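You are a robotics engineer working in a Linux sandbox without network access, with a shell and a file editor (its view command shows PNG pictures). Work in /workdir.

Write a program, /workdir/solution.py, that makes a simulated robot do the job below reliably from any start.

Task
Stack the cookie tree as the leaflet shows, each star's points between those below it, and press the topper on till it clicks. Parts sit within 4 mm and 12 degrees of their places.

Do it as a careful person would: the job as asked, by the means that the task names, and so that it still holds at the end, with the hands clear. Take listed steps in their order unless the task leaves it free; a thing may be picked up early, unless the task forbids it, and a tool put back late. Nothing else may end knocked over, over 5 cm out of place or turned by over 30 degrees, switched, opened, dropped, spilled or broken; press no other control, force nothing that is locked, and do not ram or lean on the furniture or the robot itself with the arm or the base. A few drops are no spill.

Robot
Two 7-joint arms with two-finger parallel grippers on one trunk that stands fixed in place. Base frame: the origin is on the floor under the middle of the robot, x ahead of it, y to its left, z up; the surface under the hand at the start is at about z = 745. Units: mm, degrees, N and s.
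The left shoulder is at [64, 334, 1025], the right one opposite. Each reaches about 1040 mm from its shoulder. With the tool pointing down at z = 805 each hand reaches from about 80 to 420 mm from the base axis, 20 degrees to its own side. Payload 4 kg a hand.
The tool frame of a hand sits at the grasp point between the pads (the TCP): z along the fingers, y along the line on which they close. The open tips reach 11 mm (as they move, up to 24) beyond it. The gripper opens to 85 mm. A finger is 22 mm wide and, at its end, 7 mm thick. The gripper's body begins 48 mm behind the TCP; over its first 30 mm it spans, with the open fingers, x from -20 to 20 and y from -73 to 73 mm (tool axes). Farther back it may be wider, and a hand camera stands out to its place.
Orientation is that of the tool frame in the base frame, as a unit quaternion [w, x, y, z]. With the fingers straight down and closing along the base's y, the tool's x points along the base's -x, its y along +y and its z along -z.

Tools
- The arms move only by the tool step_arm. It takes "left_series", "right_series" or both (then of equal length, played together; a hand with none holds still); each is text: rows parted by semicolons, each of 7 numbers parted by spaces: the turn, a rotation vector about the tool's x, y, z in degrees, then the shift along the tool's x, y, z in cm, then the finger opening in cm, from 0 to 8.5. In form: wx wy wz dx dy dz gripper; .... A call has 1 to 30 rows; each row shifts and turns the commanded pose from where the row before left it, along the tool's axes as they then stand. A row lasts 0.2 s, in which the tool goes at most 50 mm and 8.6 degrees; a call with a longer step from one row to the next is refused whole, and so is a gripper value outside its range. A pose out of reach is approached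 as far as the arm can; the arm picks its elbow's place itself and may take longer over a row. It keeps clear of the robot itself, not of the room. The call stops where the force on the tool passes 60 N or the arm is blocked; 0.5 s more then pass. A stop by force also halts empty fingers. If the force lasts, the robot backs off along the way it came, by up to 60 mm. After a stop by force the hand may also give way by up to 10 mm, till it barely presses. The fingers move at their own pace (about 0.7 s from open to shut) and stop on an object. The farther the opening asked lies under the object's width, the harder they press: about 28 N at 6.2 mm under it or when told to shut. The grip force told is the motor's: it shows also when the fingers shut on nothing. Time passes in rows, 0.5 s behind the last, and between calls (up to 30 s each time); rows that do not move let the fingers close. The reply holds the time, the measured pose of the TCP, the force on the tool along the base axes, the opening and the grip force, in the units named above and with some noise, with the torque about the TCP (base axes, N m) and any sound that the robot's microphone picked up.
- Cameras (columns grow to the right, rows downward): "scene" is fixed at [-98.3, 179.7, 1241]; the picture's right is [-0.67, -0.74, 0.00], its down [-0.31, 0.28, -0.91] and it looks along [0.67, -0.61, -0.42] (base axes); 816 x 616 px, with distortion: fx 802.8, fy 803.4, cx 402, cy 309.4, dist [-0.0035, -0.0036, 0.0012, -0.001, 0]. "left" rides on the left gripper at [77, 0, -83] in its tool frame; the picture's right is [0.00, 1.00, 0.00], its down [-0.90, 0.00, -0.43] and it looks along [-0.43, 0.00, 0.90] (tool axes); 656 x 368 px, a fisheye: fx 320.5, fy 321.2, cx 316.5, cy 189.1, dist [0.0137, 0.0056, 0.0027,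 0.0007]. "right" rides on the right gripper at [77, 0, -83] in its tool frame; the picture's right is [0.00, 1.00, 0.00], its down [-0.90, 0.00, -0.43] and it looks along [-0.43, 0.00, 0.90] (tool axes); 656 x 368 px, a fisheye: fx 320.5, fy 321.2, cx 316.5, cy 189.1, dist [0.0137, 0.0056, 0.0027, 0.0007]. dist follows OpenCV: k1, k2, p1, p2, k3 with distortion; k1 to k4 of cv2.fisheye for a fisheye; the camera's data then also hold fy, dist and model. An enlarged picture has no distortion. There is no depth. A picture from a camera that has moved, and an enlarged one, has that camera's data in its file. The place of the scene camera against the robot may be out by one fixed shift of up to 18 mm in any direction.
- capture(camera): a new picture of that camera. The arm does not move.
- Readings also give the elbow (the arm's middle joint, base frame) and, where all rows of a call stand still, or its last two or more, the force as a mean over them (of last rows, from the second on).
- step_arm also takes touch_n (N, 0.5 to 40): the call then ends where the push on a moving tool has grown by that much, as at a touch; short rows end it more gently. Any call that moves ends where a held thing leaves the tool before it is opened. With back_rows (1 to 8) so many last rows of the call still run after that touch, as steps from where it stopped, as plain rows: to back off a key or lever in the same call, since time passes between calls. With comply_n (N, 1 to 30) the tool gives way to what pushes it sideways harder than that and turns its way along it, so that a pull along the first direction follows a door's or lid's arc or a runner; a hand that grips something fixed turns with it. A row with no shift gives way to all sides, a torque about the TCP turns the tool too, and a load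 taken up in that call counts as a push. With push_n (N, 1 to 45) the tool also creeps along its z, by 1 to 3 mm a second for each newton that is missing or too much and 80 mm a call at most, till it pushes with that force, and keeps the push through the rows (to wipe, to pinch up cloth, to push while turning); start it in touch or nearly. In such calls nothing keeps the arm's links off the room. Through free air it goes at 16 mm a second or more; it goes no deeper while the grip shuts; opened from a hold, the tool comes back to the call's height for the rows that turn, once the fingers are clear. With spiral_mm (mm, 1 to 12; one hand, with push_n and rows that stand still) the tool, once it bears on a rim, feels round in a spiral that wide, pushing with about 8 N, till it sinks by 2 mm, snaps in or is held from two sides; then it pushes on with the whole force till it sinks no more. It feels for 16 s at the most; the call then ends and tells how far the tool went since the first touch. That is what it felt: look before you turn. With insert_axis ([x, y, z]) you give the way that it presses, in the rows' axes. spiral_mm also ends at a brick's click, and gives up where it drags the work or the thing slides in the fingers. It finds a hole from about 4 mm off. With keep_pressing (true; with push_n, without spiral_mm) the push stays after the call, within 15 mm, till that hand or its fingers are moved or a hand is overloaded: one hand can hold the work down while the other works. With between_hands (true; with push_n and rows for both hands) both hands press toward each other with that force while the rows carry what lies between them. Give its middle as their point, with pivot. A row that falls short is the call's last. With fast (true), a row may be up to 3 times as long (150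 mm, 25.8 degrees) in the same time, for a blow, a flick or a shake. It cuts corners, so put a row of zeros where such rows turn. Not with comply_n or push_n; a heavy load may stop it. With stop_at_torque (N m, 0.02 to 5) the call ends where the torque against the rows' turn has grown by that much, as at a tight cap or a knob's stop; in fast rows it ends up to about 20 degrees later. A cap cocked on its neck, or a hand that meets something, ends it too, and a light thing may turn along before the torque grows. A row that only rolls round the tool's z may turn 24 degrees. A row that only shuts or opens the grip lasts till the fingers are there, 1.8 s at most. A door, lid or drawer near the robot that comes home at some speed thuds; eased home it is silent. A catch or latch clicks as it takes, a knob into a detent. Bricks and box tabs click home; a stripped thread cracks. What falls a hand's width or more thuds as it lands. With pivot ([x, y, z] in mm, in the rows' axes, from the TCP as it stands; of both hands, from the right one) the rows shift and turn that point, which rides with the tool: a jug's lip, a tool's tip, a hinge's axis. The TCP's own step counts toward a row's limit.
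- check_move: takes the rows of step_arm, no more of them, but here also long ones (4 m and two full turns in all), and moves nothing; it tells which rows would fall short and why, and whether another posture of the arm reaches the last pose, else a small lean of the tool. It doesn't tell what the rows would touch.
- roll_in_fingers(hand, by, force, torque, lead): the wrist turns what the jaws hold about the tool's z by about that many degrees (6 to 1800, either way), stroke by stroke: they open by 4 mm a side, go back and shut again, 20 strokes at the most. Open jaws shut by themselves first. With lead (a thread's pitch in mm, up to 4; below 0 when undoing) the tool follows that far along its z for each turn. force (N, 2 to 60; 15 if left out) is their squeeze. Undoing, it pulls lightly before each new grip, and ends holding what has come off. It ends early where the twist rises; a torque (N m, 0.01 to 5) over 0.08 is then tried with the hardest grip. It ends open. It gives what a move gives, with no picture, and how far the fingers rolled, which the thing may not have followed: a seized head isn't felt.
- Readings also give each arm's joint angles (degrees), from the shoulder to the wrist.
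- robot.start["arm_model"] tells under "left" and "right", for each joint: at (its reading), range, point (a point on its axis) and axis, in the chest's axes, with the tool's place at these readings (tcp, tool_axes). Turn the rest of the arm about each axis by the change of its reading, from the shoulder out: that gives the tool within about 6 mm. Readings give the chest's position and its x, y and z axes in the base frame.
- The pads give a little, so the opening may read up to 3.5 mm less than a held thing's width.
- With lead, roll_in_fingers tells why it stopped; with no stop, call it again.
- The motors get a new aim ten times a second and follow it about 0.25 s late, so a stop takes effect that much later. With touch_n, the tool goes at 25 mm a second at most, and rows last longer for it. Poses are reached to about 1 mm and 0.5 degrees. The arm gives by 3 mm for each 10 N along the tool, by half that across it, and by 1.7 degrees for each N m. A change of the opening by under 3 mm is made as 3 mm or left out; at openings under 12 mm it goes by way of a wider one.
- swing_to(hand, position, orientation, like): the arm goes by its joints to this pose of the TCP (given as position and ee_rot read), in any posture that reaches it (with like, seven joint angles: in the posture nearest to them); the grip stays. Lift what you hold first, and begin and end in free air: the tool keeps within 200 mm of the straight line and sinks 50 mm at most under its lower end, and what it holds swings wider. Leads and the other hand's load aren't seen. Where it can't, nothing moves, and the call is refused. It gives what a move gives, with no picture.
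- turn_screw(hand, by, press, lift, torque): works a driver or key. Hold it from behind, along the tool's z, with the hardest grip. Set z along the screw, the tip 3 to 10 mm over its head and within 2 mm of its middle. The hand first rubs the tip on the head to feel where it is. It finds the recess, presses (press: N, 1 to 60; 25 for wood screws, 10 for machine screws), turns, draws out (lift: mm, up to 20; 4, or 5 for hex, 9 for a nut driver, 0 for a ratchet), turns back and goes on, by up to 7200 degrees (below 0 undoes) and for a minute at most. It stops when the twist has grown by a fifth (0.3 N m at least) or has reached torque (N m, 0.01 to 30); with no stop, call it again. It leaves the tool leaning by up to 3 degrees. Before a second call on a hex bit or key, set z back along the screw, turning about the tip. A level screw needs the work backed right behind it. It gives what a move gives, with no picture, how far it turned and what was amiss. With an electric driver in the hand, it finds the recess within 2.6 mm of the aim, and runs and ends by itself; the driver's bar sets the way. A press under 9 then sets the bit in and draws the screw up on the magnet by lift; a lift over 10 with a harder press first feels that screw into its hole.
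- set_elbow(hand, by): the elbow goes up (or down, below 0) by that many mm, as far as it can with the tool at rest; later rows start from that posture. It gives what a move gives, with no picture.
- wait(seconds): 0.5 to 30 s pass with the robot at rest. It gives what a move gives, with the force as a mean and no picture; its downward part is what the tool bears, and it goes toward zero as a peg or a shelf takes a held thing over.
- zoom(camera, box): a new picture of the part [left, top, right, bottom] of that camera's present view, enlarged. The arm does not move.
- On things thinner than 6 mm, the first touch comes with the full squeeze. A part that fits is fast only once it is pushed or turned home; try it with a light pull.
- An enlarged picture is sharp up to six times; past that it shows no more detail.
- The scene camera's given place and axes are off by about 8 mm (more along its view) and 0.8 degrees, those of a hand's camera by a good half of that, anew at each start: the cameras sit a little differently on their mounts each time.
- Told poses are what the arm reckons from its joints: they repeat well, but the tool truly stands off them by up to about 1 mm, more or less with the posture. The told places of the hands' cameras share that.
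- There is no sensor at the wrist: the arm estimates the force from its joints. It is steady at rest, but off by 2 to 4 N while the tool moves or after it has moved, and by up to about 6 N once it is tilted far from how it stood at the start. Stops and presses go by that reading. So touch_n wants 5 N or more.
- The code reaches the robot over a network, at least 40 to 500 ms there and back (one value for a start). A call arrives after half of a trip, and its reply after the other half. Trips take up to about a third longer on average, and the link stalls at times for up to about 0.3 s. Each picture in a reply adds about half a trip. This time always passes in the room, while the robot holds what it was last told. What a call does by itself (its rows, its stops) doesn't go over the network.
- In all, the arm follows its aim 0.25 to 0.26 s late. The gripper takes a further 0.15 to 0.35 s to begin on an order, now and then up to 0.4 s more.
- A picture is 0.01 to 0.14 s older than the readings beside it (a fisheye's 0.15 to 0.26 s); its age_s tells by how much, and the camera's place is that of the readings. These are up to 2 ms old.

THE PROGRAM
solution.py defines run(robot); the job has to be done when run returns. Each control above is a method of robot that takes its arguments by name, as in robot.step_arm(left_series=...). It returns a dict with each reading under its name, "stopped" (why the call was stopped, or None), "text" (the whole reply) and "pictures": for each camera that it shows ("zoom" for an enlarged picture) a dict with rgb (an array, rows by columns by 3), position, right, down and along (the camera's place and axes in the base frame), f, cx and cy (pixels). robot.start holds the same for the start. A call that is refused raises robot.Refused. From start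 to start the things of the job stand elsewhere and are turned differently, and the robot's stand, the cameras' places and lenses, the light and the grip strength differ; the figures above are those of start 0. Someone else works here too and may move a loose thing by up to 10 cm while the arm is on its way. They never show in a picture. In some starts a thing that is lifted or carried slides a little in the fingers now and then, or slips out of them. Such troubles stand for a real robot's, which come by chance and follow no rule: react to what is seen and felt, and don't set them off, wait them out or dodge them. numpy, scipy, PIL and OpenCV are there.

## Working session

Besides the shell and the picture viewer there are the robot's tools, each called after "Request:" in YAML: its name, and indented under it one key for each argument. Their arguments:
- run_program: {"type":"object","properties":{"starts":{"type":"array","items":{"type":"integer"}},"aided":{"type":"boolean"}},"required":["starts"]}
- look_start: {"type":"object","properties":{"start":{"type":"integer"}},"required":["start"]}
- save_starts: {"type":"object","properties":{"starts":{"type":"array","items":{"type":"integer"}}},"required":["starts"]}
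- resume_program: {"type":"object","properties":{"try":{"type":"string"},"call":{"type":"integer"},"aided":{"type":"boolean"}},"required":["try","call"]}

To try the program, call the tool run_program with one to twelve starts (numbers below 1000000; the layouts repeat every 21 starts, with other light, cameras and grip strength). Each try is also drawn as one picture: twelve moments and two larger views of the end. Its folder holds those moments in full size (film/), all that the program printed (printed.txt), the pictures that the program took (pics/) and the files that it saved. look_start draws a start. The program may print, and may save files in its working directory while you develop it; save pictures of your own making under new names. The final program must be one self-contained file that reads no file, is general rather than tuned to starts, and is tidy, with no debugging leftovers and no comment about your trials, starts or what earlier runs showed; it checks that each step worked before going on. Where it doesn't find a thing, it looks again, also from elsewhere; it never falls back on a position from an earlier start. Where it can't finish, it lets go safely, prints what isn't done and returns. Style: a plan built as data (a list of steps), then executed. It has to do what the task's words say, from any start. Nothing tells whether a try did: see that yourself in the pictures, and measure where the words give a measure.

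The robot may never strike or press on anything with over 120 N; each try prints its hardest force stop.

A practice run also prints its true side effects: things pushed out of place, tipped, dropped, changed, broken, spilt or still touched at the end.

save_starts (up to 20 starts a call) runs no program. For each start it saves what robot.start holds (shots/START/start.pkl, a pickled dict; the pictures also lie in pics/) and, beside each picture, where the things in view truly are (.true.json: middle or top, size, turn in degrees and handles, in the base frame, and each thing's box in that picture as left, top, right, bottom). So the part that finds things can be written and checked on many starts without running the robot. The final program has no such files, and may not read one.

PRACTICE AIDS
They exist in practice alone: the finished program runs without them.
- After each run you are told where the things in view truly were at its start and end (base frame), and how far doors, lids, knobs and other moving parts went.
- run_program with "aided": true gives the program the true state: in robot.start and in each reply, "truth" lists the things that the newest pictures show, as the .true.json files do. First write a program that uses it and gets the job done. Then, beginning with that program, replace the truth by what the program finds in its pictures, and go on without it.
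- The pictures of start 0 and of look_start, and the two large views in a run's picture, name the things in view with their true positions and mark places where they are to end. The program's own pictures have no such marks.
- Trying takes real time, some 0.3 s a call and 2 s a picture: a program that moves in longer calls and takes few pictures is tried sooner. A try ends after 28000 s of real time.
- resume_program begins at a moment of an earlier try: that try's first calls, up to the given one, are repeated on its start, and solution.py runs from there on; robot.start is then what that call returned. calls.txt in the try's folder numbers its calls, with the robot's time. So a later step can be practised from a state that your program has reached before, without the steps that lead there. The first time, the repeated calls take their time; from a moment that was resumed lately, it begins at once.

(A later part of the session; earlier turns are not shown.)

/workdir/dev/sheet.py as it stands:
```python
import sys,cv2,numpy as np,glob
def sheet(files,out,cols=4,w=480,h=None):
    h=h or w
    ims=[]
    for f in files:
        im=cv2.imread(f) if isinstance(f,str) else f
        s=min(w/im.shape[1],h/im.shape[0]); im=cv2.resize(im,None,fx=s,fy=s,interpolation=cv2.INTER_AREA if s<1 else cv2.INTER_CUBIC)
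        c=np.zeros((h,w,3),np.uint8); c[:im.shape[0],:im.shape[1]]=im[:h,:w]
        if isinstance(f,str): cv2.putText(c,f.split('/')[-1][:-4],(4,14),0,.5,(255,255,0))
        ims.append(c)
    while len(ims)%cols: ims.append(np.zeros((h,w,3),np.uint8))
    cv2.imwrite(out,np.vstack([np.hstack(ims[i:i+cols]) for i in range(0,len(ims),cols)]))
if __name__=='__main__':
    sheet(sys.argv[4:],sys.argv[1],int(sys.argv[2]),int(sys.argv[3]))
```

```bash
cd /workdir && cat src/g_job.py; cat dev/hooks.py
```

```text
# ---------------------------------------------------------------- the job

PARKED = pose((350, 330, 1100), pointing(0, 0))
SURVEY = [pose(position, pointing(azimuth, tilt)) for position, azimuth, tilt in (
    ((370, -450, 1020), 5, 0), ((370, -790, 1020), 0, 0), ((580, -760, 1040), 0, 18),
    ((610, -450, 1040), 10, 15), ((590, -110, 1040), 35, 15), ((380, -120, 1020), 50, 0))]
CALIBRATION = [(40, (0, 0, 130)), (40, (10, 55, 70)), (40, (10, -55, 70)), (40, (50, 0, 70)),
               (130, (20, 0, 80)), (220, (20, 0, 80))]
FINDERS = [(star_spots, STARS, 45), (topper_spots, [TOPPER], 35), (mint_spots, [MINT], 18)]
CLEAR_SIGHT, FAIR_SIGHT = .6, .45


class Job:
    def __init__(self, robot):
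        self.left, self.arm = Arm(robot, 'left'), Arm(robot, 'right')
        self.camera, self.scene = Camera(self.arm), Scene()
        self.hold = self.overview = None
        self.surveys, self.clicked = 0, False

    # ---- getting about

    def body(self):
        """Points of the hand and of what it holds, in the tool frame."""
        return np.vstack([hand_points(self.arm.grip), *(self.hold.solids if self.hold else [])])

    def route(self, goal):
        """The ways up, across above everything, and down to the goal."""
        start, swing = self.arm.aim, swing_between(self.arm.aim, goal)
        relief, body = self.scene.relief(15), self.body()
        floor = TABLE if apart(start, goal) < 130 and abs(swing) < 15 else SAFE_HEIGHT
        height = -np.inf
        for step in [start, *way(start, goal, swing, stride=15, twist=5)]:
            points = placed(step, body)
            height = max(height, step[2, 3] - min(relief.room(points) - 10, points[:, 2].min() - floor))
        above, beyond = raised(start, height), raised(goal, height)
        stride, twist = (25, 6) if self.hold else (40, 8)
        return way(start, above, stride=stride), way(above, beyond, swing, stride, twist), way(beyond, goal)

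    def travel(self, goal):
        up, across, _ = self.route(goal)
        self.arm.move(*up, up[-1], *across)
        if apart(across[-1], goal) > .5 and self.arm.feel(goal, stride=20):
            raise Trouble('something was in the way of the hand')

    def can_reach(self, goal):
        return self.arm.reaches([step for leg in self.route(goal) for step in leg])

    def rise(self):
        lowest = placed(self.arm.aim, self.body())[:, 2].min()
        self.arm.follow(way(self.arm.aim, shifted(self.arm.aim, UP * max(0, SAFE_HEIGHT + 20 - lowest)), stride=12))

    def park_left_arm(self):
        above = raised(self.left.aim, 1060)
        self.left.move(*way(self.left.aim, above), *way(above, PARKED))

    # ---- finding the things

    def survey(self):
        """Wide pictures of the whole table, each time from slightly other places; they show the fixtures."""
        offset = heading(130 * self.surveys) * min(self.surveys, 1) * 25
        self.surveys += 1
        views = []
        for hand in SURVEY:
            self.travel(shifted(hand, offset))
            views.append(self.camera.capture())
        self.find_fixtures(views)
        return views

    def find_fixtures(self, views):
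        scene, stand, leaflet = self.scene, find_stand(views), find_leaflet(views)
        if scene.tip is None and min(stand.support, leaflet.support) < .25:
            raise Trouble('the stand or the leaflet was not found')
        if leaflet.support >= .25:
            scene.leaflet = leaflet.frame
        if stand.support >= .25 and not (scene.tree and apart(stand.frame, pose(scene.tip)) < 12):
            scene.move_tree(stand.frame[:3, 3])
        scene.boards = [board.frame for board in find_boards(views) if board.support > .25]

    def calibrate_camera(self):
        """Looks at the giant star from six sides to learn how the camera sits on the hand."""
        views, giant = self.survey(), STARS[0]
        spots = distinct([spot for view in views for spot in star_spots(view)], 45)
        if not spots:
            raise Trouble('no star was found')
        middle, close_ups = spots[0] - UP * 11, []
        self.scene.loose = [Part(giant, pose(middle))]
        for azimuth, offset in CALIBRATION:
            azimuth += bearing(middle - SHOULDER)
            hand = pose(placed(upright(middle + UP * 5, azimuth), offset), pointing(azimuth, 0))
            self.travel(shifted(hand, UP * max(0, 15 - self.scene.relief(30).room(placed(hand, self.body())))))
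            close_ups.append(self.camera.zoom(middle + circle(giant.radius, 11, 12), 18))
        self.scene.loose = []
        rough = locate(giant.shape, [shifted(rest, middle) for rest in giant.rests], close_ups[:1], 25, tilt=2).frame
        correction = calibrate(giant.shape, upright([*rough[:2, 3], middle[2]], yaw_of(rough)), close_ups)
        if correction is None:
            raise Trouble('the pictures of the giant star do not agree')
        self.camera.correction, self.overview = correction, views
        for view in views:
            view.camera = view.told @ correction
        self.find_fixtures(views)

    def vantage(self, point):
        """A pose of the hand above everything that shows the point well; after each survey another one."""
        relief, body, options = self.scene.relief(45), self.body(), []
        for azimuth, tilt in grid(range(20, 350, 25), (0, 15, 30)):
            hand = self.camera.facing(point, pointing(azimuth + bearing(point - SHOULDER), tilt), 100)
            sight = placed(hand, self.camera.mount[:3, 3]) - point
            hand = shifted(hand, sight * max(.9, (SAFE_HEIGHT + 1 - placed(hand, body)[:, 2].min()) / sight[2]))
            eye = placed(hand, self.camera.mount[:3, 3])
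            effort = max(strain(shifted(hand, hand[:3, 1] * side)) for side in (-35, 35))
            if effort < 1 and relief.room(placed(hand, body)) > 15:
                hidden = relief.hides(point + unit(eye - point) * 70, eye)
                novelty = np.cos(np.radians(azimuth - 110 * self.surveys)) * (self.surveys > 1)
                options.append((effort + tilt / 30 + abs(swing_between(self.arm.aim, hand)) / 150 + 5 * hidden - novelty, hand))
        return min(options, key=lambda option: option[0], default=(0, None))[1]

    def inspect(self, ground, kinds):
        """Looks closely at a spot from two places, and gives the part that lies on it if it is of one of the kinds."""
        middle, size = ground + UP * (22 if TOPPER in kinds else 9), max(kind.radius for kind in kinds)
        hand, views = self.vantage(middle), []
        if hand is None:
            return None
        for place in sorted((shifted(hand, hand[:3, 1] * side) for side in (-35, 35)), key=lambda place: apart(place, self.arm.aim)):
            self.travel(place)
            views.append(self.camera.zoom(middle + circle(size, 0, 12), 22))
        found = [(fit, kind) for kind in kinds
                 for fit in candidates(kind.shape, [shifted(rest, ground) for rest in kind.rests], views, 22)
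                 if fit.support > CLEAR_SIGHT and TABLE - 3.5 < Part(kind, fit.frame).bottom < ground[2] + 20]
        if not found:
            return None
        fit, kind = max(found, key=lambda pair: pair[0].support)
        return Part(kind, settled(kind.shape, fit, views).frame)

    def map_table(self):
        """Finds all loose parts. Those that still show where they were need no second look."""
        scene, views = self.scene, self.overview or self.survey()
        known, scene.loose, self.overview = scene.loose, [], None
        for spots_in, kinds, gap in FINDERS:
            cover = Relief(scene.tall_solids() + [circle(5, 4, 8) + top for top in scene.risers], 3)
            spots = [(score * (.1 if cover.hides(point, view.eye) else 1), point) for view in views for score, point in spots_in(view)]
            for point in distinct(spots, gap)[:len(kinds) + 4 + 5 * (MINT in kinds)]:
                wanted = [kind for kind in kinds if kind in scene.missing()]
                if not wanted:
                    break
                still = [part for part in known if part.kind in wanted and length((part.frame[:3, 3] - point)[:2]) < 9]
                part = still[0] if still else self.inspect(np.append(point[:2], scene.relief(1).under(point[None])), wanted)
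                if part:
                    scene.add(part)

    def find_parts(self):
        for _ in range(2):
            if self.scene.missing():
                self.map_table()

    def find_again(self, level):
        """Looks for the part of this level on the dowel, where it may have slid down, and then on the table."""
        scene, kind = self.scene, STACK[level]
        seat = scene.seat(kind, 0)
        part = self.inspect(seat[:3, 3] - UP * kind.foot, [kind]) if kind in scene.missing() else None
        if part is None or apart(part.frame, seat) > 5 or lean(part.frame) > 8:
            self.map_table()
        elif kind is MINT or self.clicked or kind in STARS and abs(wrap(yaw_of(part.frame) - scene.seat_yaws(kind)[0], 60)) < 5:
            scene.tree.append(Part(kind, scene.seat(kind, yaw_of(part.frame))))
        else:
            scene.loose.append(part)

    def look_at(self, kind, frame, margin):
        return self.camera.zoom(placed(frame, np.vstack(kind.solids)), margin)

    def follow_up(self, kind, frame, views, reach):
        """The pose of a part that the newest of the views must show near `frame`."""
        seen = slide(kind.shape, frame, views[-1], reach).frame
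        fit = refine(kind.shape, seen, views, [2, 2, 1.5, 2, 2, 4], reaches=FAR)
        if fit.support < CLEAR_SIGHT:
            raise Trouble(f'the {kind.name} is not where it was')
        return settled(kind.shape, fit, views).frame

    def find_dowel(self, hand):
        """Measures the dowel's tip from two places beside the given pose of the hand."""
        shown = min(40, DOWEL_LENGTH - self.scene.stacked_height - 4)
        views = []
        for side in (-35, 35):
            self.travel(shifted(hand, hand[:3, 1] * side))
            views.append(self.camera.zoom(self.scene.tip - np.outer([0, shown], UP), 16))
        fit = locate(dowel_shape(shown), [pose(self.scene.tip)], views, 14, tilt=.2)
        tip = fit.frame[:3, 3]
        if fit.support < FAIR_SIGHT or abs(tip[2] - TIP_HEIGHT) > 4:
            raise Trouble('the dowel is not where it was')
        sight = tip - (views[0].eye + views[1].eye) / 2
        self.scene.move_tree(tip + sight / sight[2] * (TIP_HEIGHT - tip[2]) / 2)

    # ---- taking a part

    def pick(self, kind):
        part, frame, grip = next((option for option in grasps(self.scene, kind)[:12]
                                  if self.can_reach(option[1] @ option[2].hand)), (None,) * 3)
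        if part is None:
            raise Trouble(f'no {kind.name} was found that the hand can take')
        self.arm.grip = min(grip.width + FINGER_GAP, WIDE_OPEN)
        hand, relief = frame @ grip.hand, self.scene.relief(15)
        self.scene.loose.remove(part)
        self.travel(max((shifted(hand, UP * 80 + hand[:3, 1] * side) for side in (-30, 30, 0)),
                        key=lambda place: min(relief.room(placed(place, self.body())), 20) - strain(place) + apart(place, hand)))
        views = [self.look_at(kind, frame, 14)]
        frame = self.follow_up(kind, frame, views, 10)
        self.arm.glide(shifted(frame @ grip.hand, UP * 80))
        if self.arm.feel(shifted(frame @ grip.hand, UP * 6), force=6):
            raise Trouble(f'the hand met something on its way to the {kind.name}')
        views.append(self.look_at(kind, frame, 8))
        frame = self.follow_up(kind, frame, views, 4)
        self.arm.feel(frame @ grip.hand, force=6, stride=3)
        self.arm.set_grip(grip.width - grip.squeeze)
        self.hold = Hold(kind, inverse(self.arm.hand) @ frame, grip, (0, -kind.give))
        if lean(frame) < 1:
            self.gauge(frame)
        self.arm.glide(shifted(self.arm.aim, UP * 20), stride=7)
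        self.check_hold()

    def gauge(self, frame):
        """Learns how large the gripped part looks while it still lies at a known height."""
        hold = self.hold
        view = self.look_at(hold.kind, frame, 8)
        fit = refine(hold.kind.shape, frame, [view], [2, 2, .01, .01, .01, 3, .5, .5], turn(UP * yaw_of(view.hand)), FAR, hold.stretch)
        if fit.support > CLEAR_SIGHT and length(np.subtract(fit.stretch, hold.stretch)) < 1.8:
            hold.frame, hold.stretch = inverse(view.hand) @ fit.frame, fit.stretch

    def check_hold(self):
        """Measures how the part sits in the fingers now, and gives its pose."""
        hold, shape = self.hold, self.hold.kind.shape
        view = self.look_at(hold.kind, self.arm.hand @ hold.frame, 12)
        axes = view.hand[:3, :3]
        fit = refine(shape, view.hand @ hold.frame, [view], [1, 1, 1, 1, 1.5, 1], axes, NEAR, hold.stretch)
        if fit.support < .75:
            pads = pose(UP * (finger_reach(hold.grip.width) - 8))
            pivoted = [view.hand @ pads @ pose(axes=turn(Y * angle)) @ inverse(pads) @ hold.frame for angle in range(-40, 41, 5)]
            slid = sorted((slide(shape, guess, view, 10, level=False) for guess in pivoted), key=lambda fit: -fit.support)
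            other = best(refine(shape, guess.frame, [view], [6, 2, 6, 2, 6, 2], axes, FAR, hold.stretch) for guess in slid[:4])
            fit = other if other.support > fit.support + .05 else fit
        if abs(self.arm.opening - hold.grip.width) > 4.5:
            self.hold = None
            raise Trouble(f'the {hold.kind.name} is not in the fingers')
        if fit.support < FAIR_SIGHT:
            raise Trouble(f'the {hold.kind.name} has moved too far in the fingers')
        hold.frame = inverse(view.hand) @ fit.frame
        return fit.frame

    # ---- putting it on the tree

    def over(self, seat, height):
        """The hand's pose that holds the part in line with its seat, its underside so high above the tip."""
        position = self.scene.tip + UP * (height + self.hold.kind.foot)
        return pose(position, seat[:3, :3]) @ inverse(self.hold.frame)

    def height_of(self, frame):
        return frame[2, 3] - self.hold.kind.foot - self.scene.tip[2]

    def put_on_dowel(self, lower):
        """Lines the part up over the dowel and has it lowered, afresh if it shifts or catches. Gives its seat."""
        hold = self.hold
        for _ in range(4):
            placings = Planner(self.scene).placings(hold.kind, hold.grip, hold.frame)
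            seat = next((seat for _, seat in placings if self.can_reach(self.over(seat, 60))), None)
            if seat is None:
                raise Trouble(f'the {hold.kind.name} cannot go on the dowel as it is held')
            self.find_dowel(self.over(seat, 60))
            if self.line_up(seat) and lower(seat):
                return seat
            self.rise()
            self.check_hold()
        raise Trouble(f'the {hold.kind.name} does not go down the dowel')

    def line_up(self, seat):
        """Brings the part to just above the tip, and tells whether there is still room for the hand below."""
        self.check_hold()
        self.arm.glide(self.over(seat, 18))
        self.arm.home_in(self.over(seat, 10))
        self.check_hold()
        self.arm.home_in(self.over(seat, 3))
        return Planner(self.scene).cost(seat @ inverse(self.hold.frame), self.hold.grip) < np.inf

    def thread(self, seat):
        """Lowers the part down the dowel in stages, and tells whether it got to its seat."""
        bottom = self.scene.stacked_height + .5 - DOWEL_LENGTH
        for height in [*np.linspace(-13, bottom, int((-13 - bottom) / 60) + 2), bottom]:
            self.arm.feel(self.over(seat, height), force=6, stride=4)
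            now = self.check_hold()
            if self.height_of(now) < bottom + 2 and lean(now) < 8:
                return True
            if self.height_of(now) > -10 or lean(now) > 6:
                return False
        return False

    def press_home(self, seat):
        """Presses the topper on, and tells whether it clicked or, failing that, withstands a light pull."""
        self.arm.sounds = ''
        self.arm.feel(self.over(seat, -16), force=6, stride=2)
        now = self.check_hold()
        if self.height_of(now) > -9 or lean(now) > 6:
            return False
        for force in (24, 32):
            if not self.clicked:
                self.arm.press(force)
                self.clicked = 'snap' in self.arm.sounds or 'click' in self.arm.sounds
        self.clicked = self.clicked or self.arm.feel(shifted(self.arm.aim, UP * 5), force=5, stride=1)
        return self.clicked

    def release(self):
        self.arm.set_grip(self.hold.grip.width + FINGER_GAP)
        self.hold = None
        self.arm.glide(shifted(self.arm.aim, UP * 12 - self.arm.aim[:3, 2] * 25), stride=10)

    def confirm_seated(self, kind, yaw):
        seat = self.scene.seat(kind, yaw)
        view = self.look_at(kind, seat, 10)
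        fit = refine(kind.shape, slide(kind.shape, seat, view, 3).frame, [view], [1, 1, 1, 1, 1, 5])
        askew = kind in STARS and abs(wrap(yaw_of(fit.frame) - yaw)) > 5
        if fit.support < FAIR_SIGHT or apart(fit.frame, seat) > 4 or lean(fit.frame) > 6 or askew:
            raise Trouble(f'the {kind.name} is not on its seat')
        self.scene.tree.append(Part(kind, self.scene.seat(kind, yaw_of(fit.frame))))

    def stack(self, level):
        kind = STACK[level]
        if len(self.scene.tree) == level:
            self.pick(kind)
            seat = self.put_on_dowel(self.press_home if kind is TOPPER else self.thread)
            self.release()
            self.confirm_seated(kind, yaw_of(seat))

    # ---- after trouble

    def set_down(self):
        """Lays what the hand holds on a free patch of the table, as level as the hand can hold it."""
        hold, body = self.hold, self.body()
        axis = hold.frame[:3, 2] * (-1 if hold.kind is MINT and hold.frame[2, 2] > 0 else 1)
        tilt = np.clip(np.degrees(np.arctan2(-axis[0], -axis[2])), -35, 40)
        spots = grid(range(400, 720, 30), range(-900, -50, 30), [TABLE])
        planner, options = Planner(self.scene), []
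        for spot in spots[self.scene.relief(int(hold.kind.radius) + 25).under(spots) <= TABLE]:
            for azimuth in (30, 80, 130):
                axes = pointing(azimuth + bearing(spot - SHOULDER), tilt)
                hand = pose(spot - axes @ hold.frame[:3, 3], axes)
                hand = shifted(hand, UP * (TABLE + 1 - placed(hand, body)[:, 2].min()))
                options.append((planner.cost(hand, hold.grip) + apart(hand, self.arm.aim) / 200, hand))
        options.sort(key=lambda option: option[0])
        hand = next((hand for cost, hand in options[:12] if cost < np.inf and self.can_reach(hand)), None)
        if hand is None:
            raise Trouble(f'there is no room to lay the {hold.kind.name} down')
        self.travel(shifted(hand, UP * 30))
        self.arm.feel(hand, force=6, stride=4)
        self.release()

    def free_hand(self):
        """Brings the hand, empty and open, above everything."""
        if self.hold and (self.clicked or abs(self.arm.opening - self.hold.grip.width) > 4.5):
            self.release()
        self.rise()
        if self.hold:
            self.set_down()
            self.rise()
        self.arm.set_grip(WIDE_OPEN)

    def clear_hands(self):
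        self.free_hand()
        self.travel(SURVEY[0])


# ---------------------------------------------------------------- the plan

Step = namedtuple('Step', 'what action arguments before_retry', defaults=[(), None])

PLAN = [
    Step('park the left arm', Job.park_left_arm),
    Step('calibrate the camera', Job.calibrate_camera),
    Step('find the parts', Job.find_parts),
    *[Step(f'put on part {level + 1}, the {kind.name}', Job.stack, (level,), Job.find_again) for level, kind in enumerate(STACK)],
    Step('clear the hands', Job.clear_hands),
]
TRIES = 6


def carry_out(job, step, troubles):
    for attempt in range(TRIES):
        try:
            if attempt:
                job.free_hand()
                if step.before_retry:
                    step.before_retry(job, *step.arguments)
            step.action(job, *step.arguments)
            return True
        except troubles as trouble:
            print(f'{step.what}: {trouble}')
    return False


def run(robot):
    job, troubles = Job(robot), (Trouble, robot.Refused)
    for number, step in enumerate(PLAN):
        if not carry_out(job, step, troubles):
            carry_out(job, PLAN[-1], troubles)
            print('Not done:', '; '.join(step.what for step in PLAN[number:-1]))
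            return
    print('The cookie tree is done.')


# ======== dev hooks
import sys, os, time, pickle, traceback
np.set_printoptions(precision=1, suppress=True, linewidth=220)
_S = dict(t=0, n=0, pic=0, truth=None, call=0)
def _log(*a): print(f"[{_S['t']:6.1f} c{_S['call']}]", *a, file=_S['f'], flush=True)
def _fr(f): return None if f is None else f"{f[:3,3]} y{yaw_of(f):.1f} l{lean(f):.1f}"
def _draw(view, shape, frame, tag):
    im = view.colour[..., ::-1].astype(np.uint8).copy()
    if frame is not None:
        for p in visible_outline(shape, frame, view)[1]: cv2.circle(im, tuple(np.round(p * 16).astype(int)), 16, (255, 255, 0), -1, cv2.LINE_AA, 4)
    cv2.putText(im, tag, (4, im.shape[0] - 8), 0, .8, (255, 255, 255), 2)
    cv2.imwrite(f'o{view.index:03d}.jpg', im)
class _Robot:
    def __init__(s, r): s.r = r; s.start = r.start; s.Refused = r.Refused
    def __getattr__(s, name):
        def call(**k):
            r = getattr(s.r, name)(**k); _S['call'] += 1
            _S['t'] = r.get('time_s', _S['t']); _S['truth'] = r.get('truth') or _S['truth']
            if name == 'check_move':
                if 'short' in r['text']: _log('  check_move', r['text'][:300])
            elif 'right_position' in r:
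                o = {a: b for a, b in k.items() if 'series' not in a}
                _log('   .', name, sum(v.count(';') + 1 for a, v in k.items() if 'series' in a), o or '', r['right_position'], 'F', r['right_wrist_force'], 'op', r['right_opening'], r['right_grip_force'], 'q', [round(q) for q in r['right_joint angles']], r.get('heard') or '', 'STOP ' + r['stopped'] if r['stopped'] else '')
            return r
        return call
def _wrap(owner, name, after=None, before=None):
    f = globals()[name] if owner is None else getattr(owner, name)
    def g(*a, **k):
        if before: before(*a, **k)
        r = f(*a, **k)
        if after: after(r, *a, **k)
        return r
    if owner is None: globals()[name] = g
    else: setattr(owner, name, g)
def _true(frame, name=''):
    T = [t for t in _S['truth'] or [] if name in t['name'] and 'board' not in t['name']]
    if not T or frame is None: return ''
    t = min(T, key=lambda t: length(frame[:3, 3] - t['centre'])); return f"| {t['name'][:9]} {t['centre']} y{t['yaw']} t{t['tilt']}"
def _view(v, cam, pic):
    _S['pic'] += 1; v.index = _S['pic']; _S['views'].append((v.index, v.hand, cam.correction, cam.arm.opening, _S['truth']))
def _refine(fit, shape, guess, views, *a, **k):
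    for v in views:
        if fit.support >= getattr(v, 'bestsup', (0, None))[0] - .1 or v.bestsup[1] != [w.index for w in views]:
            v.bestsup = fit.support, [w.index for w in views]; _S['pend'][v.index] = (v, shape, fit)
    _S['last'] = fit
def _flush():
    for i, (v, shape, fit) in _S['pend'].items(): _draw(v, shape, fit.frame, f'{i} {fit.support:.2f}')
    _S['pend'] = {}
_wrap(Camera, 'view', _view); _wrap(None, 'refine', _refine); _wrap(Arm, 'follow', before=lambda *a, **k: _flush())
_wrap(None, 'candidates', lambda r, sh, g, views, *a, **k: _log('  locate', type(sh).__name__, [v.index for v in views], [round(float(f.support), 2) for f in r], _fr(best(r).frame)))
_wrap(None, 'calibrate', lambda r, *a: _log('calibration', None if r is None else (r[:3, 3], turn_vector(r[:3, :3]))))
_wrap(None, 'find_stand', lambda r, *a: _log('stand', f'{r.support:.2f}', _fr(r.frame)))
_wrap(None, 'find_leaflet', lambda r, *a: _log('leaflet', f'{r.support:.2f}', _fr(r.frame)))
_wrap(None, 'find_boards', lambda r, *a: _log('boards', [(round(float(b.support), 2), _fr(b.frame)) for b in r]))
_wrap(None, 'grasps', lambda r, sc, kind: _log('grasps', kind.name, len(r), r and (_fr(r[0][1]), 'hand', _fr(r[0][1] @ r[0][2].hand), 'cost', r[0][2].cost)))
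_wrap(Job, 'inspect', lambda r, j, p, kinds: _log('inspect', p, r and (r.kind.name, _fr(r.frame)), r and _true(r.frame)))
_wrap(Job, 'follow_up', lambda r, j, kind, fr, views, reach: _log('follow_up', [v.index for v in views], f"{_S['last'].support:.2f}", _fr(r), 'moved', (r - fr)[:3, 3], _true(r)))
def _hold(w, j):
    d = j.hold.frame @ inverse(_S['held'])
    _log('hold', _S['pic'], f"{_S['last'].support:.2f}", 'ch', (j.hold.frame - _S['held'])[:3, 3], turn_vector(d[:3, :3]), 'tip', w[:3, 3] - j.scene.tip, f'y{yaw_of(w):.1f} l{lean(w):.1f}', _true(w))
_wrap(Job, 'check_hold', _hold, lambda j: _S.update(held=j.hold.frame))
_wrap(Job, 'gauge', lambda r, j, f: _log('gauge', _S['pic'], f"{_S['last'].support:.2f}", np.array(_S['last'].stretch), (_S['last'].frame - f)[:3, 3], 'vs plan', (j.hold.frame - inverse(j.hold.grip.hand))[:3, 3]))
_wrap(Arm, 'home_in', lambda r, a, g: _log('  home_in', placed(a.hand, [-25, 0, 40]) - placed(g, [-25, 0, 40])))
_wrap(Job, 'set_down', before=lambda j: _log('SET DOWN'))
_wrap(Job, 'find_dowel', lambda r, j, h: _log('dowel', f"{_S['last'].support:.2f} z{_S['last'].frame[2,3]:.1f}", j.scene.tip, 'hand', _fr(h), _true(pose(j.scene.tip), 'marble')))
_wrap(Job, 'confirm_seated', lambda r, j, kind, yaw: _log('SEATED', kind.name, _S['pic'], f"{_S['last'].support:.2f}", (_S['last'].frame - j.scene.tree[-1].frame)[:3, 3], f"dyaw {wrap(yaw_of(_S['last'].frame) - yaw):.1f}", _true(_S['last'].frame)))
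_wrap(None, 'carry_out', before=lambda j, s, t: _log('=====', s.what, f"(real {time.time() - _S['t0']:.0f})"))
_wrap(Trouble, '__init__', before=lambda s, m: _log('TROUBLE', m, 'pic', _S['pic'], 'last fit', _S.get('last') and (round(float(_S['last'].support), 2), _fr(_S['last'].frame))))
KINDS = STARS + [MINT, TOPPER]
def _save(j, step, t):
    sc = j.scene; P = lambda L: [(KINDS.index(p.kind), p.frame) for p in L]
    pickle.dump(dict(what=step.what, tip=sc.tip, leaflet=sc.leaflet, boards=sc.boards, risers=sc.risers, loose=P(sc.loose), tree=P(sc.tree), corr=j.camera.correction, tm=j.camera.told_mount, count=j.camera.count, aim=j.arm.aim, grip=j.arm.grip, surveys=j.surveys), open(f"state{_S['call']:03d}.pkl", 'wb'))
def _load(robot, f):
    d = pickle.load(open(f, 'rb')); j = Job.__new__(Job)
    j.left = j.arm = Arm(robot, 'right'); j.camera = Camera.__new__(Camera); j.scene = sc = Scene(); j.hold = j.overview = None; j.clicked = False; j.surveys = d['surveys']
    c = j.camera; c.arm, c.correction, c.told_mount, c.count = j.arm, d['corr'], d['tm'], d['count']; c.picture = robot.capture(camera='right')['pictures']['right']; _S['pic'] += 1
    j.arm.aim, j.arm.grip = d['aim'], d['grip']; P = lambda L: [Part(KINDS[k], f) for k, f in L]
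    sc.tip, sc.leaflet, sc.boards, sc.risers, sc.loose, sc.tree = d['tip'], d['leaflet'], d['boards'], d['risers'], P(d['loose']), P(d['tree'])
    return j, [s.what for s in PLAN].index(d['what'])
_wrap(None, 'carry_out', before=_save)
_run = run
def run(robot):
    _S.update(f=open('log.txt', 'w'), t0=time.time(), views=[], pend={})
    try: _run(_Robot(robot))
    except Exception: _log(traceback.format_exc()); raise
    finally: _flush(); pickle.dump(_S['views'], open('views.pkl', 'wb'))
```

```bash
cd /workdir && cat dev/log.sh; cat dev/lib2.py; ls runs | tail -5; dev/log.sh runs/016_start51 'TROUBLE|=====|dowel|SEATED|hold|gauge|follow|home_in|inspect|calib' 190 | head -120
```

```text
#!/bin/sh
# usage: log.sh rundir pattern
grep -v '   \. ' $1/log.txt | grep -E "${2:-.}" | sed -E 's/  +/ /g; s/\[ /[/g; s/ \]/]/g' | cut -c1-${3:-200}
exec(open('/workdir/dev/lib.py').read())
class Run:
    def __init__(s,d):
        s.d=d; s.rec={r[0]:r for r in pickle.load(open(d+'/views.pkl','rb'))}; s.files=[f for f in sorted(glob.glob(d+'/pics/*.png')) if '/000_' not in f]
        s.log=open(d+'/log.txt').read().splitlines()
    def view(s,i):
        _,hand,C,op,T=s.rec[i]; c=loadpic(s.files[i-1]); v=View(c,told(c),C,hand,op); v.index=i; v.truth=T; return v
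014_start0
014_start9
015_start0
016_start42
016_start51
[0.0 c0] ===== park the left arm (real 0)
[4.6 c1] ===== calibrate the camera (real 6)
[58.5 c28] calibration (array([2. , 0.1, -4.5]), array([0.1, 0.3, -0.]))
[58.5 c28] ===== find the parts (real 108)
[67.3 c32] inspect [475.9 -218.9 754.8] ('giant star', '[476.9 -217.2 760.7] y47.8 l0.0') | giant sta [478.0, -217.0, 766.0] y-72.0 t0
[77.2 c36] inspect [568.4 -732. 755.] ('large star', '[569.9 -730.3 760.] y43.1 l0.0') | large sta [572.0, -730.0, 766.0] y-77.0 t0
[85.4 c40] inspect [608.9 -234.6 754.8] ('broad star', '[609.6 -232.9 760.2] y13.8 l0.0') | broad sta [611.0, -232.0, 766.0] y-46.0 t0
[92.5 c44] inspect [690.9 -677.1 755.] ('medium star', '[692. -676.7 761.2] y9.0 l0.0') | medium st [694.0, -675.0, 766.0] y-51.0 t0
[100.8 c49] inspect [568.2 -127.8 754.8] ('small star', '[568.3 -125.9 759.7] y39.9 l0.0') | small sta [569.0, -125.0, 766.0] y-20.0 t0
[109.3 c53] inspect [682.9 -791.7 755.] ('tiny star', '[683.6 -791.4 759.9] y34.7 l0.0') | tiny star [687.0, -790.0, 766.0] y-25.0 t0
[115.1 c57] inspect [527.7 -839.8 755.] ('topper', '[529.3 -839.5 754.4] y89.8 l0.0') | gold suga [532.0, -840.0, 781.0] y-90.0 t0
[124.1 c61] inspect [719.4 -586.7 745.] ('mint', '[716.6 -585.7 755.1] y-267.7 l38.0') | ring mint [718.0, -583.0, 757.0] y-22.0 t38
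[132.0 c66] inspect [415.9 -494.3 745.] ('mint', '[416.4 -493.4 751.4] y1.2 l0.0') | ring mint [418.0, -494.0, 751.0] y-171.0 t0
[137.8 c70] inspect [387.5 -567.1 745.] ('mint', '[388.3 -564.8 752.] y0.4 l0.0') | ring mint [390.0, -566.0, 751.0] y1.0 t0
[145.4 c74] inspect [552.5 -938. 745.] ('mint', '[552.5 -935.8 749.8] y-0.3 l0.0') | ring mint [555.0, -936.0, 751.0] y-84.0 t0
[154.1 c79] inspect [698.8 -454.9 745.] ('mint', '[698.8 -453.8 751.1] y0.1 l0.0') | ring mint [701.0, -453.0, 751.0] y-160.0 t0
[161.2 c83] inspect [516.7 -192.8 754.8] None None
[167.7 c87] inspect [456.7 -78.6 745.] ('mint', '[455.4 -80.8 757.3] y-256.8 l41.9') | ring mint [456.0, -80.0, 758.0] y-95.0 t46
[167.7 c87] ===== put on part 1, the giant star (real 319)
[182.8 c92] follow_up [41] 0.69 [478.2 -217. 761.4] y47.8 l0.0 moved [1.3 0.2 0.7] | giant sta [478.0, -217.0, 766.0] y-72.0 t0
[188.4 c95] follow_up [41, 42] 0.60 [478.1 -216.7 761.1] y47.9 l0.0 moved [-0.1 0.3 -0.3] | giant sta [478.0, -217.0, 766.0] y-72.0 t0
[191.8 c98] gauge 43 0.75 [-0.3 -3.] [-0. 0.3 -0.] vs plan [-0.2 0.1 1.1]
[193.7 c100] hold 44 0.25 ch [-0.6 -0.1 0.6] [0.2 -0.2 -0.1] tip [-82.7 271.8 -139.1] y47.6 l0.2 | giant sta [478.0, -216.0, 786.0] y-72.0 t0
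[201.8 c105] dowel 0.84 z919.4 [562.5 -485.3 919.2] hand [533.5 -535.8 1002.2] y60.7 l160.1 | marble co [563.0, -485.0, 832.0] y-89.0 t0
[201.8 c106] hold 47 0.18 ch [-0.2 0.1 0.5] [-0.1 0.2 -0.1] tip [-31.8 16.5 59.5] y30.7 l0.3 | giant sta [530.0, -470.0, 985.0] y-89.0 t0
[206.2 c108] home_in [0.2 0.2 0.1]
[206.2 c109] hold 48 0.19 ch [-0. -0. 0.1] [-0. 0.1 0.] tip [0.2 0.9 10.1] y30.6 l0.2 | giant sta [562.0, -486.0, 935.0] y-89.0 t0
[207.9 c110] home_in [-0.4 0.3 0.2]
[209.9 c112] hold 49 0.20 ch [-0. -0. -0.] [0. -0.1 0.] tip [0.3 0.8 -12.5] y30.3 l0.3 | giant sta [562.0, -486.0, 913.0] y-90.0 t0
[213.7 c114] hold 50 0.18 ch [0.1 -0. -0.1] [0.1 0. 0.] tip [0. 0.8 -58.9] y30.5 l0.3 | giant sta [562.0, -486.0, 866.0] y-89.0 t1
[217.5 c116] hold 51 0.18 ch [-0.1 -0. 0.] [0. -0.1 -0.] tip [0.3 0.8 -104.6] y30.5 l0.2 | giant sta [562.0, -486.0, 821.0] y-89.0 t0
[221.3 c118] hold 52 0.23 ch [0.1 0. 0.] [-0. 0.1 0.] tip [0.3 0.8 -151.2] y30.5 l0.4 | giant sta [563.0, -486.0, 774.0] y-89.0 t1
[225.2 c121] SEATED giant star 53 0.56 [0.6 1.1 -1.5] dyaw -0.0 | giant sta [562.0, -486.0, 772.0] y-89.0 t0
[225.2 c121] ===== put on part 2, the mint (real 443)
[235.0 c125] follow_up [54] 0.90 [717.3 -584. 757.] y62.6 l38.3 moved [0.7 1.7 1.9] | ring mint [718.0, -583.0, 757.0] y-22.0 t38
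[240.7 c128] follow_up [54, 55] 0.79 [717. -584.3 758.2] y63.1 l38.9 moved [-0.3 -0.4 1.2] | ring mint [718.0, -583.0, 757.0] y-22.0 t38
[245.9 c132] hold 56 0.74 ch [-2. -0.5 1.9] [3. 1.4 -2.3] tip [156.4 -97.3 -143.3] y65.5 l42.1 | ring mint [719.0, -583.0, 778.0] y-21.0 t42
[254.0 c137] dowel 0.83 z919.5 [563.5 -485.7 919.3] hand [553.6 -492.4 1007.] y30.5 l140.5 | marble co [563.0, -485.0, 832.0] y-89.0 t0
[254.0 c138] hold 59 0.87 ch [0.1 -0. -0.2] [0.3 0.1 -0.2] tip [-18.8 30.3 67.5] y30.5 l0.5 | ring mint [543.0, -456.0, 986.0] y-56.0 t0
[258.1 c140] home_in [-0.3 -0.3 -0.7]
[258.1 c141] hold 60 0.88 ch [0.1 -0. -0.2] [0.1 0.1 -0.] tip [0. -0. 15.7] y30.5 l0.2 | ring mint [562.0, -486.0, 935.0] y-56.0 t0
[259.7 c142] home_in [0.4 0.3 0.6]
[261.6 c144] hold 61 0.87 ch [0.1 0. -0.1] [0. -0. 0.] tip [0.5 0.3 -6.9] y30.5 l0.3 | ring mint [563.0, -486.0, 912.0] y-56.0 t0
[265.1 c146] hold 62 0.80 ch [0. 0. -0.] [0. 0.1 -0.] tip [0.8 0.4 -49.9] y30.5 l0.2 | ring mint [563.0, -486.0, 869.0] y-56.0 t0
[268.6 c148] hold 63 0.80 ch [-0. -0. 0.] [0.1 -0.1 -0.] tip [0.3 0. -93.1] y30.0 l0.3 | ring mint [562.0, -486.0, 826.0] y-56.0 t0
[272.1 c150] hold 64 0.68 ch [-0. 0.1 -0.] [0. 0.1 0.] tip [1.3 0.4 -135.1] y30.0 l0.4 | ring mint [563.0, -486.0, 784.0] y-56.0 t0
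[275.8 c153] SEATED mint 65 0.76 [0.4 -0.3 0.2] dyaw 0.4 | ring mint [563.0, -486.0, 784.0] y-56.0 t0
[275.8 c153] ===== put on part 3, the large star (real 561)
[284.5 c157] follow_up [66] 0.79 [571.7 -730.7 760.9] y-17.0 l0.0 moved [1.9 -0.4 0.9] | large sta [572.0, -730.0, 766.0] y-77.0 t0
[290.1 c160] follow_up [66, 67] 0.69 [571.3 -730.4 761.4] y-16.7 l0.0 moved [-0.5 0.3 0.5] | large sta [572.0, -730.0, 766.0] y-77.0 t0
[293.8 c163] gauge 68 0.35 [0.1 -2.4] [-0.4 -0.1 0.] vs plan [0.1 0.5 0.7]
[295.8 c165] hold 69 0.26 ch [-3.3 -0.2 3.1] [-0. -1.9 -0.] tip [11.5 -243.4 -140.5] y-16.7 l1.7 | large sta [572.0, -730.0, 786.0] y-77.0 t1
[303.0 c170] dowel 0.76 z919.0 [562.4 -485.5 919.] hand [518.4 -512.3 1006.6] y30.3 l161.7 | marble co [563.0, -485.0, 832.0] y-89.0 t0
[303.0 c171] hold 72 0.33 ch [-0. 0. 0.3] [0. 0.2 0.] tip [-16.4 30.4 59.5] y0.4 l0.3 | large sta [543.0, -457.0, 986.0] y-60.0 t1
[306.8 c173] home_in [-0.2 0.1 0.3]
[306.8 c174] hold 73 0.19 ch [0.1 0. -0.] [-0.1 0.1 -0.] tip [-0.5 0.3 10.7] y0.4 l0.2 | large sta [559.0, -487.0, 937.0] y-60.0 t0
[308.6 c175] home_in [-0. 0. -0.2]
[310.3 c177] hold 74 0.66 ch [-3.6 -0. -8.4] [-0.1 -11.3 0.1] tip [1.1 0.9 -3.2] y0.9 l11.2 | large sta [560.0, -487.0, 923.0] y-60.0 t10
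[312.5 c179] hold 75 0.65 ch [-0. -0. 0.] [0. -0. -0.] tip [1.2 0.6 49.4] y1.0 l11.1 | large sta [559.0, -487.0, 975.0] y-60.0 t10
[312.5 c179] TROUBLE the large star cannot go on the dowel as it is held pic 75 last fit (0.65, '[563.6 -484.8 968.4] y1.0 l11.1')
[339.6 c192] inspect [562.4 -485.5 789.8] None None
[369.5 c208] inspect [390.8 -670.7 745.] ('large star', '[397.5 -662.6 745.] y6.3 l0.0') | large sta [399.0, -663.0, 750.0] y-54.0 t0
[384.4 c212] follow_up [86] 0.68 [401.3 -660.4 740.6] y6.5 l0.0 moved [3.8 2.2 -4.4] | large sta [399.0, -663.0, 750.0] y-54.0 t0
[389.9 c215] TROUBLE the large star is not where it was pic 87 last fit (0.45, '[398.8 -662.6 744.5] y5.9 l0.2')
[400.5 c221] inspect [562.4 -485.5 789.8] None None
[429.9 c237] inspect [390.7 -655. 745.] None None
[436.8 c241] inspect [562. -491.5 789.8] None None
[447.0 c246] inspect [650.2 -231.5 754.8] None None
[447.0 c246] TROUBLE no large star was found that the hand can take pic 101 last fit (0.38, '[646.4 -240.7 774.7] y-236.0 l69.2')
[456.5 c252] inspect [562.4 -485.5 789.8] None None
[486.0 c268] inspect [391.6 -671. 745.] None None
[493.1 c272] inspect [557.8 -489.8 789.8] None None
[503.8 c277] inspect [651.4 -233.6 754.9] None None
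[503.8 c277] TROUBLE no large star was found that the hand can take pic 115 last fit (0.37, '[646.6 -240.5 774.8] y-235.8 l68.4')
[513.4 c283] inspect [562.4 -485.5 789.8] None None
[543.2 c299] inspect [389.1 -670.6 745.] ('large star', '[397.8 -662.6 744.6] y6.2 l0.0') | large sta [399.0, -663.0, 750.0] y-54.0 t0
[556.8 c303] follow_up [126] 0.69 [401.3 -660.5 740.7] y6.5 l0.0 moved [3.5 2.1 -3.9] | large sta [399.0, -663.0, 750.0] y-54.0 t0
[562.4 c306] TROUBLE the large star is not where it was pic 127 last fit (0.45, '[399.1 -662.8 744.3] y5.6 l0.8')
[572.6 c312] inspect [562.4 -485.5 789.8] None None
[603.6 c328] inspect [391.4 -655.3 745.] None None
[610.2 c332] inspect [563.8 -489.5 919.] None None
[618.5 c336] inspect [650. -231.4 754.8] None None
[624.6 c340] inspect [584.2 -144.9 754.8] None None
[631.0 c344] inspect [642.7 -298.2 754.8] None None
[631.0 c344] TROUBLE no large star was found that the hand can take pic 145 last fit (0.18, '[644.4 -307.7 733.7] y-251.1 l84.7')
[631.0 c344] ===== clear the hands (real 1286)
```

```bash
cd /workdir && cat dev/lib.py; grep -n -E 'c(9[5-9]|100|15[7-9]|16[0-5])\]' runs/016_start51/log.txt | cut -c1-230; python3 dev/sheet.py /tmp/s.png 3 520 runs/016_start51/o0{42,43,67,68,86,87}.jpg
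```

```text
import sys,json,pickle,glob,os,time
sys.path.insert(0,'/workdir/dev')
for _f in sorted(glob.glob('/workdir/src/*.py')): exec(compile(open(_f).read(),_f,'exec'))
from sheet import sheet
np.set_printoptions(precision=2,suppress=True,linewidth=200)
_a=np.arcsin(.43)
MOUNT0=pose([77,0,-84.1],np.array([[0,1,0],[-np.cos(_a),0,-np.sin(_a)],[-np.sin(_a),0,np.cos(_a)]]).T)
def loadpic(f):
    c=json.load(open(f[:-4]+'.json')); c['rgb']=cv2.imread(f)[...,::-1].copy(); return c
def told(c):
    u,_,v=np.linalg.svd(np.column_stack([c['right'],c['down'],c['along']])); return pose(c['position'],u@v)
def load(f,mount=MOUNT0,opening=85,correction=None):
    c=loadpic(f); hand=told(c)@inverse(MOUNT0)
    v=View(c,told(c),inverse(MOUNT0)@mount if correction is None else correction,hand,opening); v.file=f; return v
def records(run):
    rec=pickle.load(open(run+'/rec.pkl','rb')); fs=[f for f in sorted(glob.glob(run+'/pics/*.png')) if '/000_' not in f]
    return [(t,r,f) for (t,r),f in zip(rec,fs)]
def draw(view,items,k=1):
    im=cv2.resize(view.colour[...,::-1].astype(np.uint8),None,fx=k,fy=k,interpolation=cv2.INTER_CUBIC)
    for it in items:
        shape,frame=it[:2]; col=it[2] if len(it)>2 else (255,255,0)
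        if frame is None: continue
        _,px,n=visible_outline(shape,frame,view)
        for p in px: cv2.circle(im,tuple(np.round(((p+.5)*k-.5)*16).astype(int)),14,col,-1,cv2.LINE_AA,4)
    return im
116:[ 188.4 c95] follow_up [41, 42] 0.60 [ 478.1 -216.7  761.1] y47.9 l0.0 moved [-0.1  0.3 -0.3] | giant sta [478.0, -217.0, 766.0] y-72.0 t0
117:[ 190.3 c96]    . step_arm 4 {'touch_n': 6} [466.6, -270.6, 782.5] F [-2.2, 1.1, 0.5] op 80.0 0.1 q [2, 38, 12, 118, -53, 35, -47]  
118:[ 191.8 c97]    . step_arm 1  [466.5, -270.7, 783.4] F [-2.4, 0.7, 1.3] op 62.4 20.8 q [2, 38, 12, 118, -53, 35, -47]  
119:[ 191.8 c98] gauge 43 0.75 [-0.3 -3. ] [-0.   0.3 -0. ] vs plan [-0.2  0.1  1.1]
120:[ 193.7 c99]    . step_arm 4  [466.2, -270.2, 803.0] F [-1.1, 1.5, -1.4] op 62.4 19.2 q [4, 35, 14, 118, -50, 38, -51]  
121:[ 193.7 c100] hold 44 0.25 ch [-0.6 -0.1  0.6] [ 0.2 -0.2 -0.1] tip [ -82.7  271.8 -139.1] y47.6 l0.2 | giant sta [478.0, -216.0, 786.0] y-72.0 t0
182:[ 284.5 c157] follow_up [66] 0.79 [ 571.7 -730.7  760.9] y-17.0 l0.0 moved [ 1.9 -0.4  0.9] | large sta [572.0, -730.0, 766.0] y-77.0 t0
183:[ 286.2 c158]    . step_arm 3  [524.3, -741.9, 864.3] F [-0.4, 1.7, 0.5] op 73.2 0.1 q [-31, 49, 37, 77, -52, 64, -85]  
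184:[ 290.1 c159]    . step_arm 9 {'touch_n': 6} [524.4, -742.2, 790.0] F [-0.9, 1.4, 2.4] op 73.2 0.1 q [-32, 55, 34, 80, -58, 57, -79]  
185:[ 290.1 c160] follow_up [66, 67] 0.69 [ 571.3 -730.4  761.4] y-16.7 l0.0 moved [-0.5  0.3  0.5] | large sta [572.0, -730.0, 766.0] y-77.0 t0
186:[ 291.8 c161]    . step_arm 3 {'touch_n': 6} [523.8, -741.3, 784.4] F [-1.1, 0.3, 2.4] op 73.2 0.1 q [-32, 55, 34, 81, -58, 56, -78]  
187:[ 293.8 c162]    . step_arm 1  [523.6, -742.0, 785.3] F [-0.9, 0.5, 3.3] op 54.8 20.2 q [-33, 55, 34, 81, -59, 56, -78]  
188:[ 293.8 c163] gauge 68 0.35 [ 0.1 -2.4] [-0.4 -0.1  0. ] vs plan [0.1 0.5 0.7]
189:[ 295.8 c164]    . step_arm 4  [523.3, -741.6, 804.5] F [-1.1, 0.5, -0.9] op 54.8 19.0 q [-32, 53, 35, 80, -57, 58, -79]  
190:[ 295.8 c165] hold 69 0.26 ch [-3.3 -0.2  3.1] [-0.  -1.9 -0. ] tip [  11.5 -243.4 -140.5] y-16.7 l1.7 | large sta [572.0, -730.0, 786.0] y-77.0 t1
```

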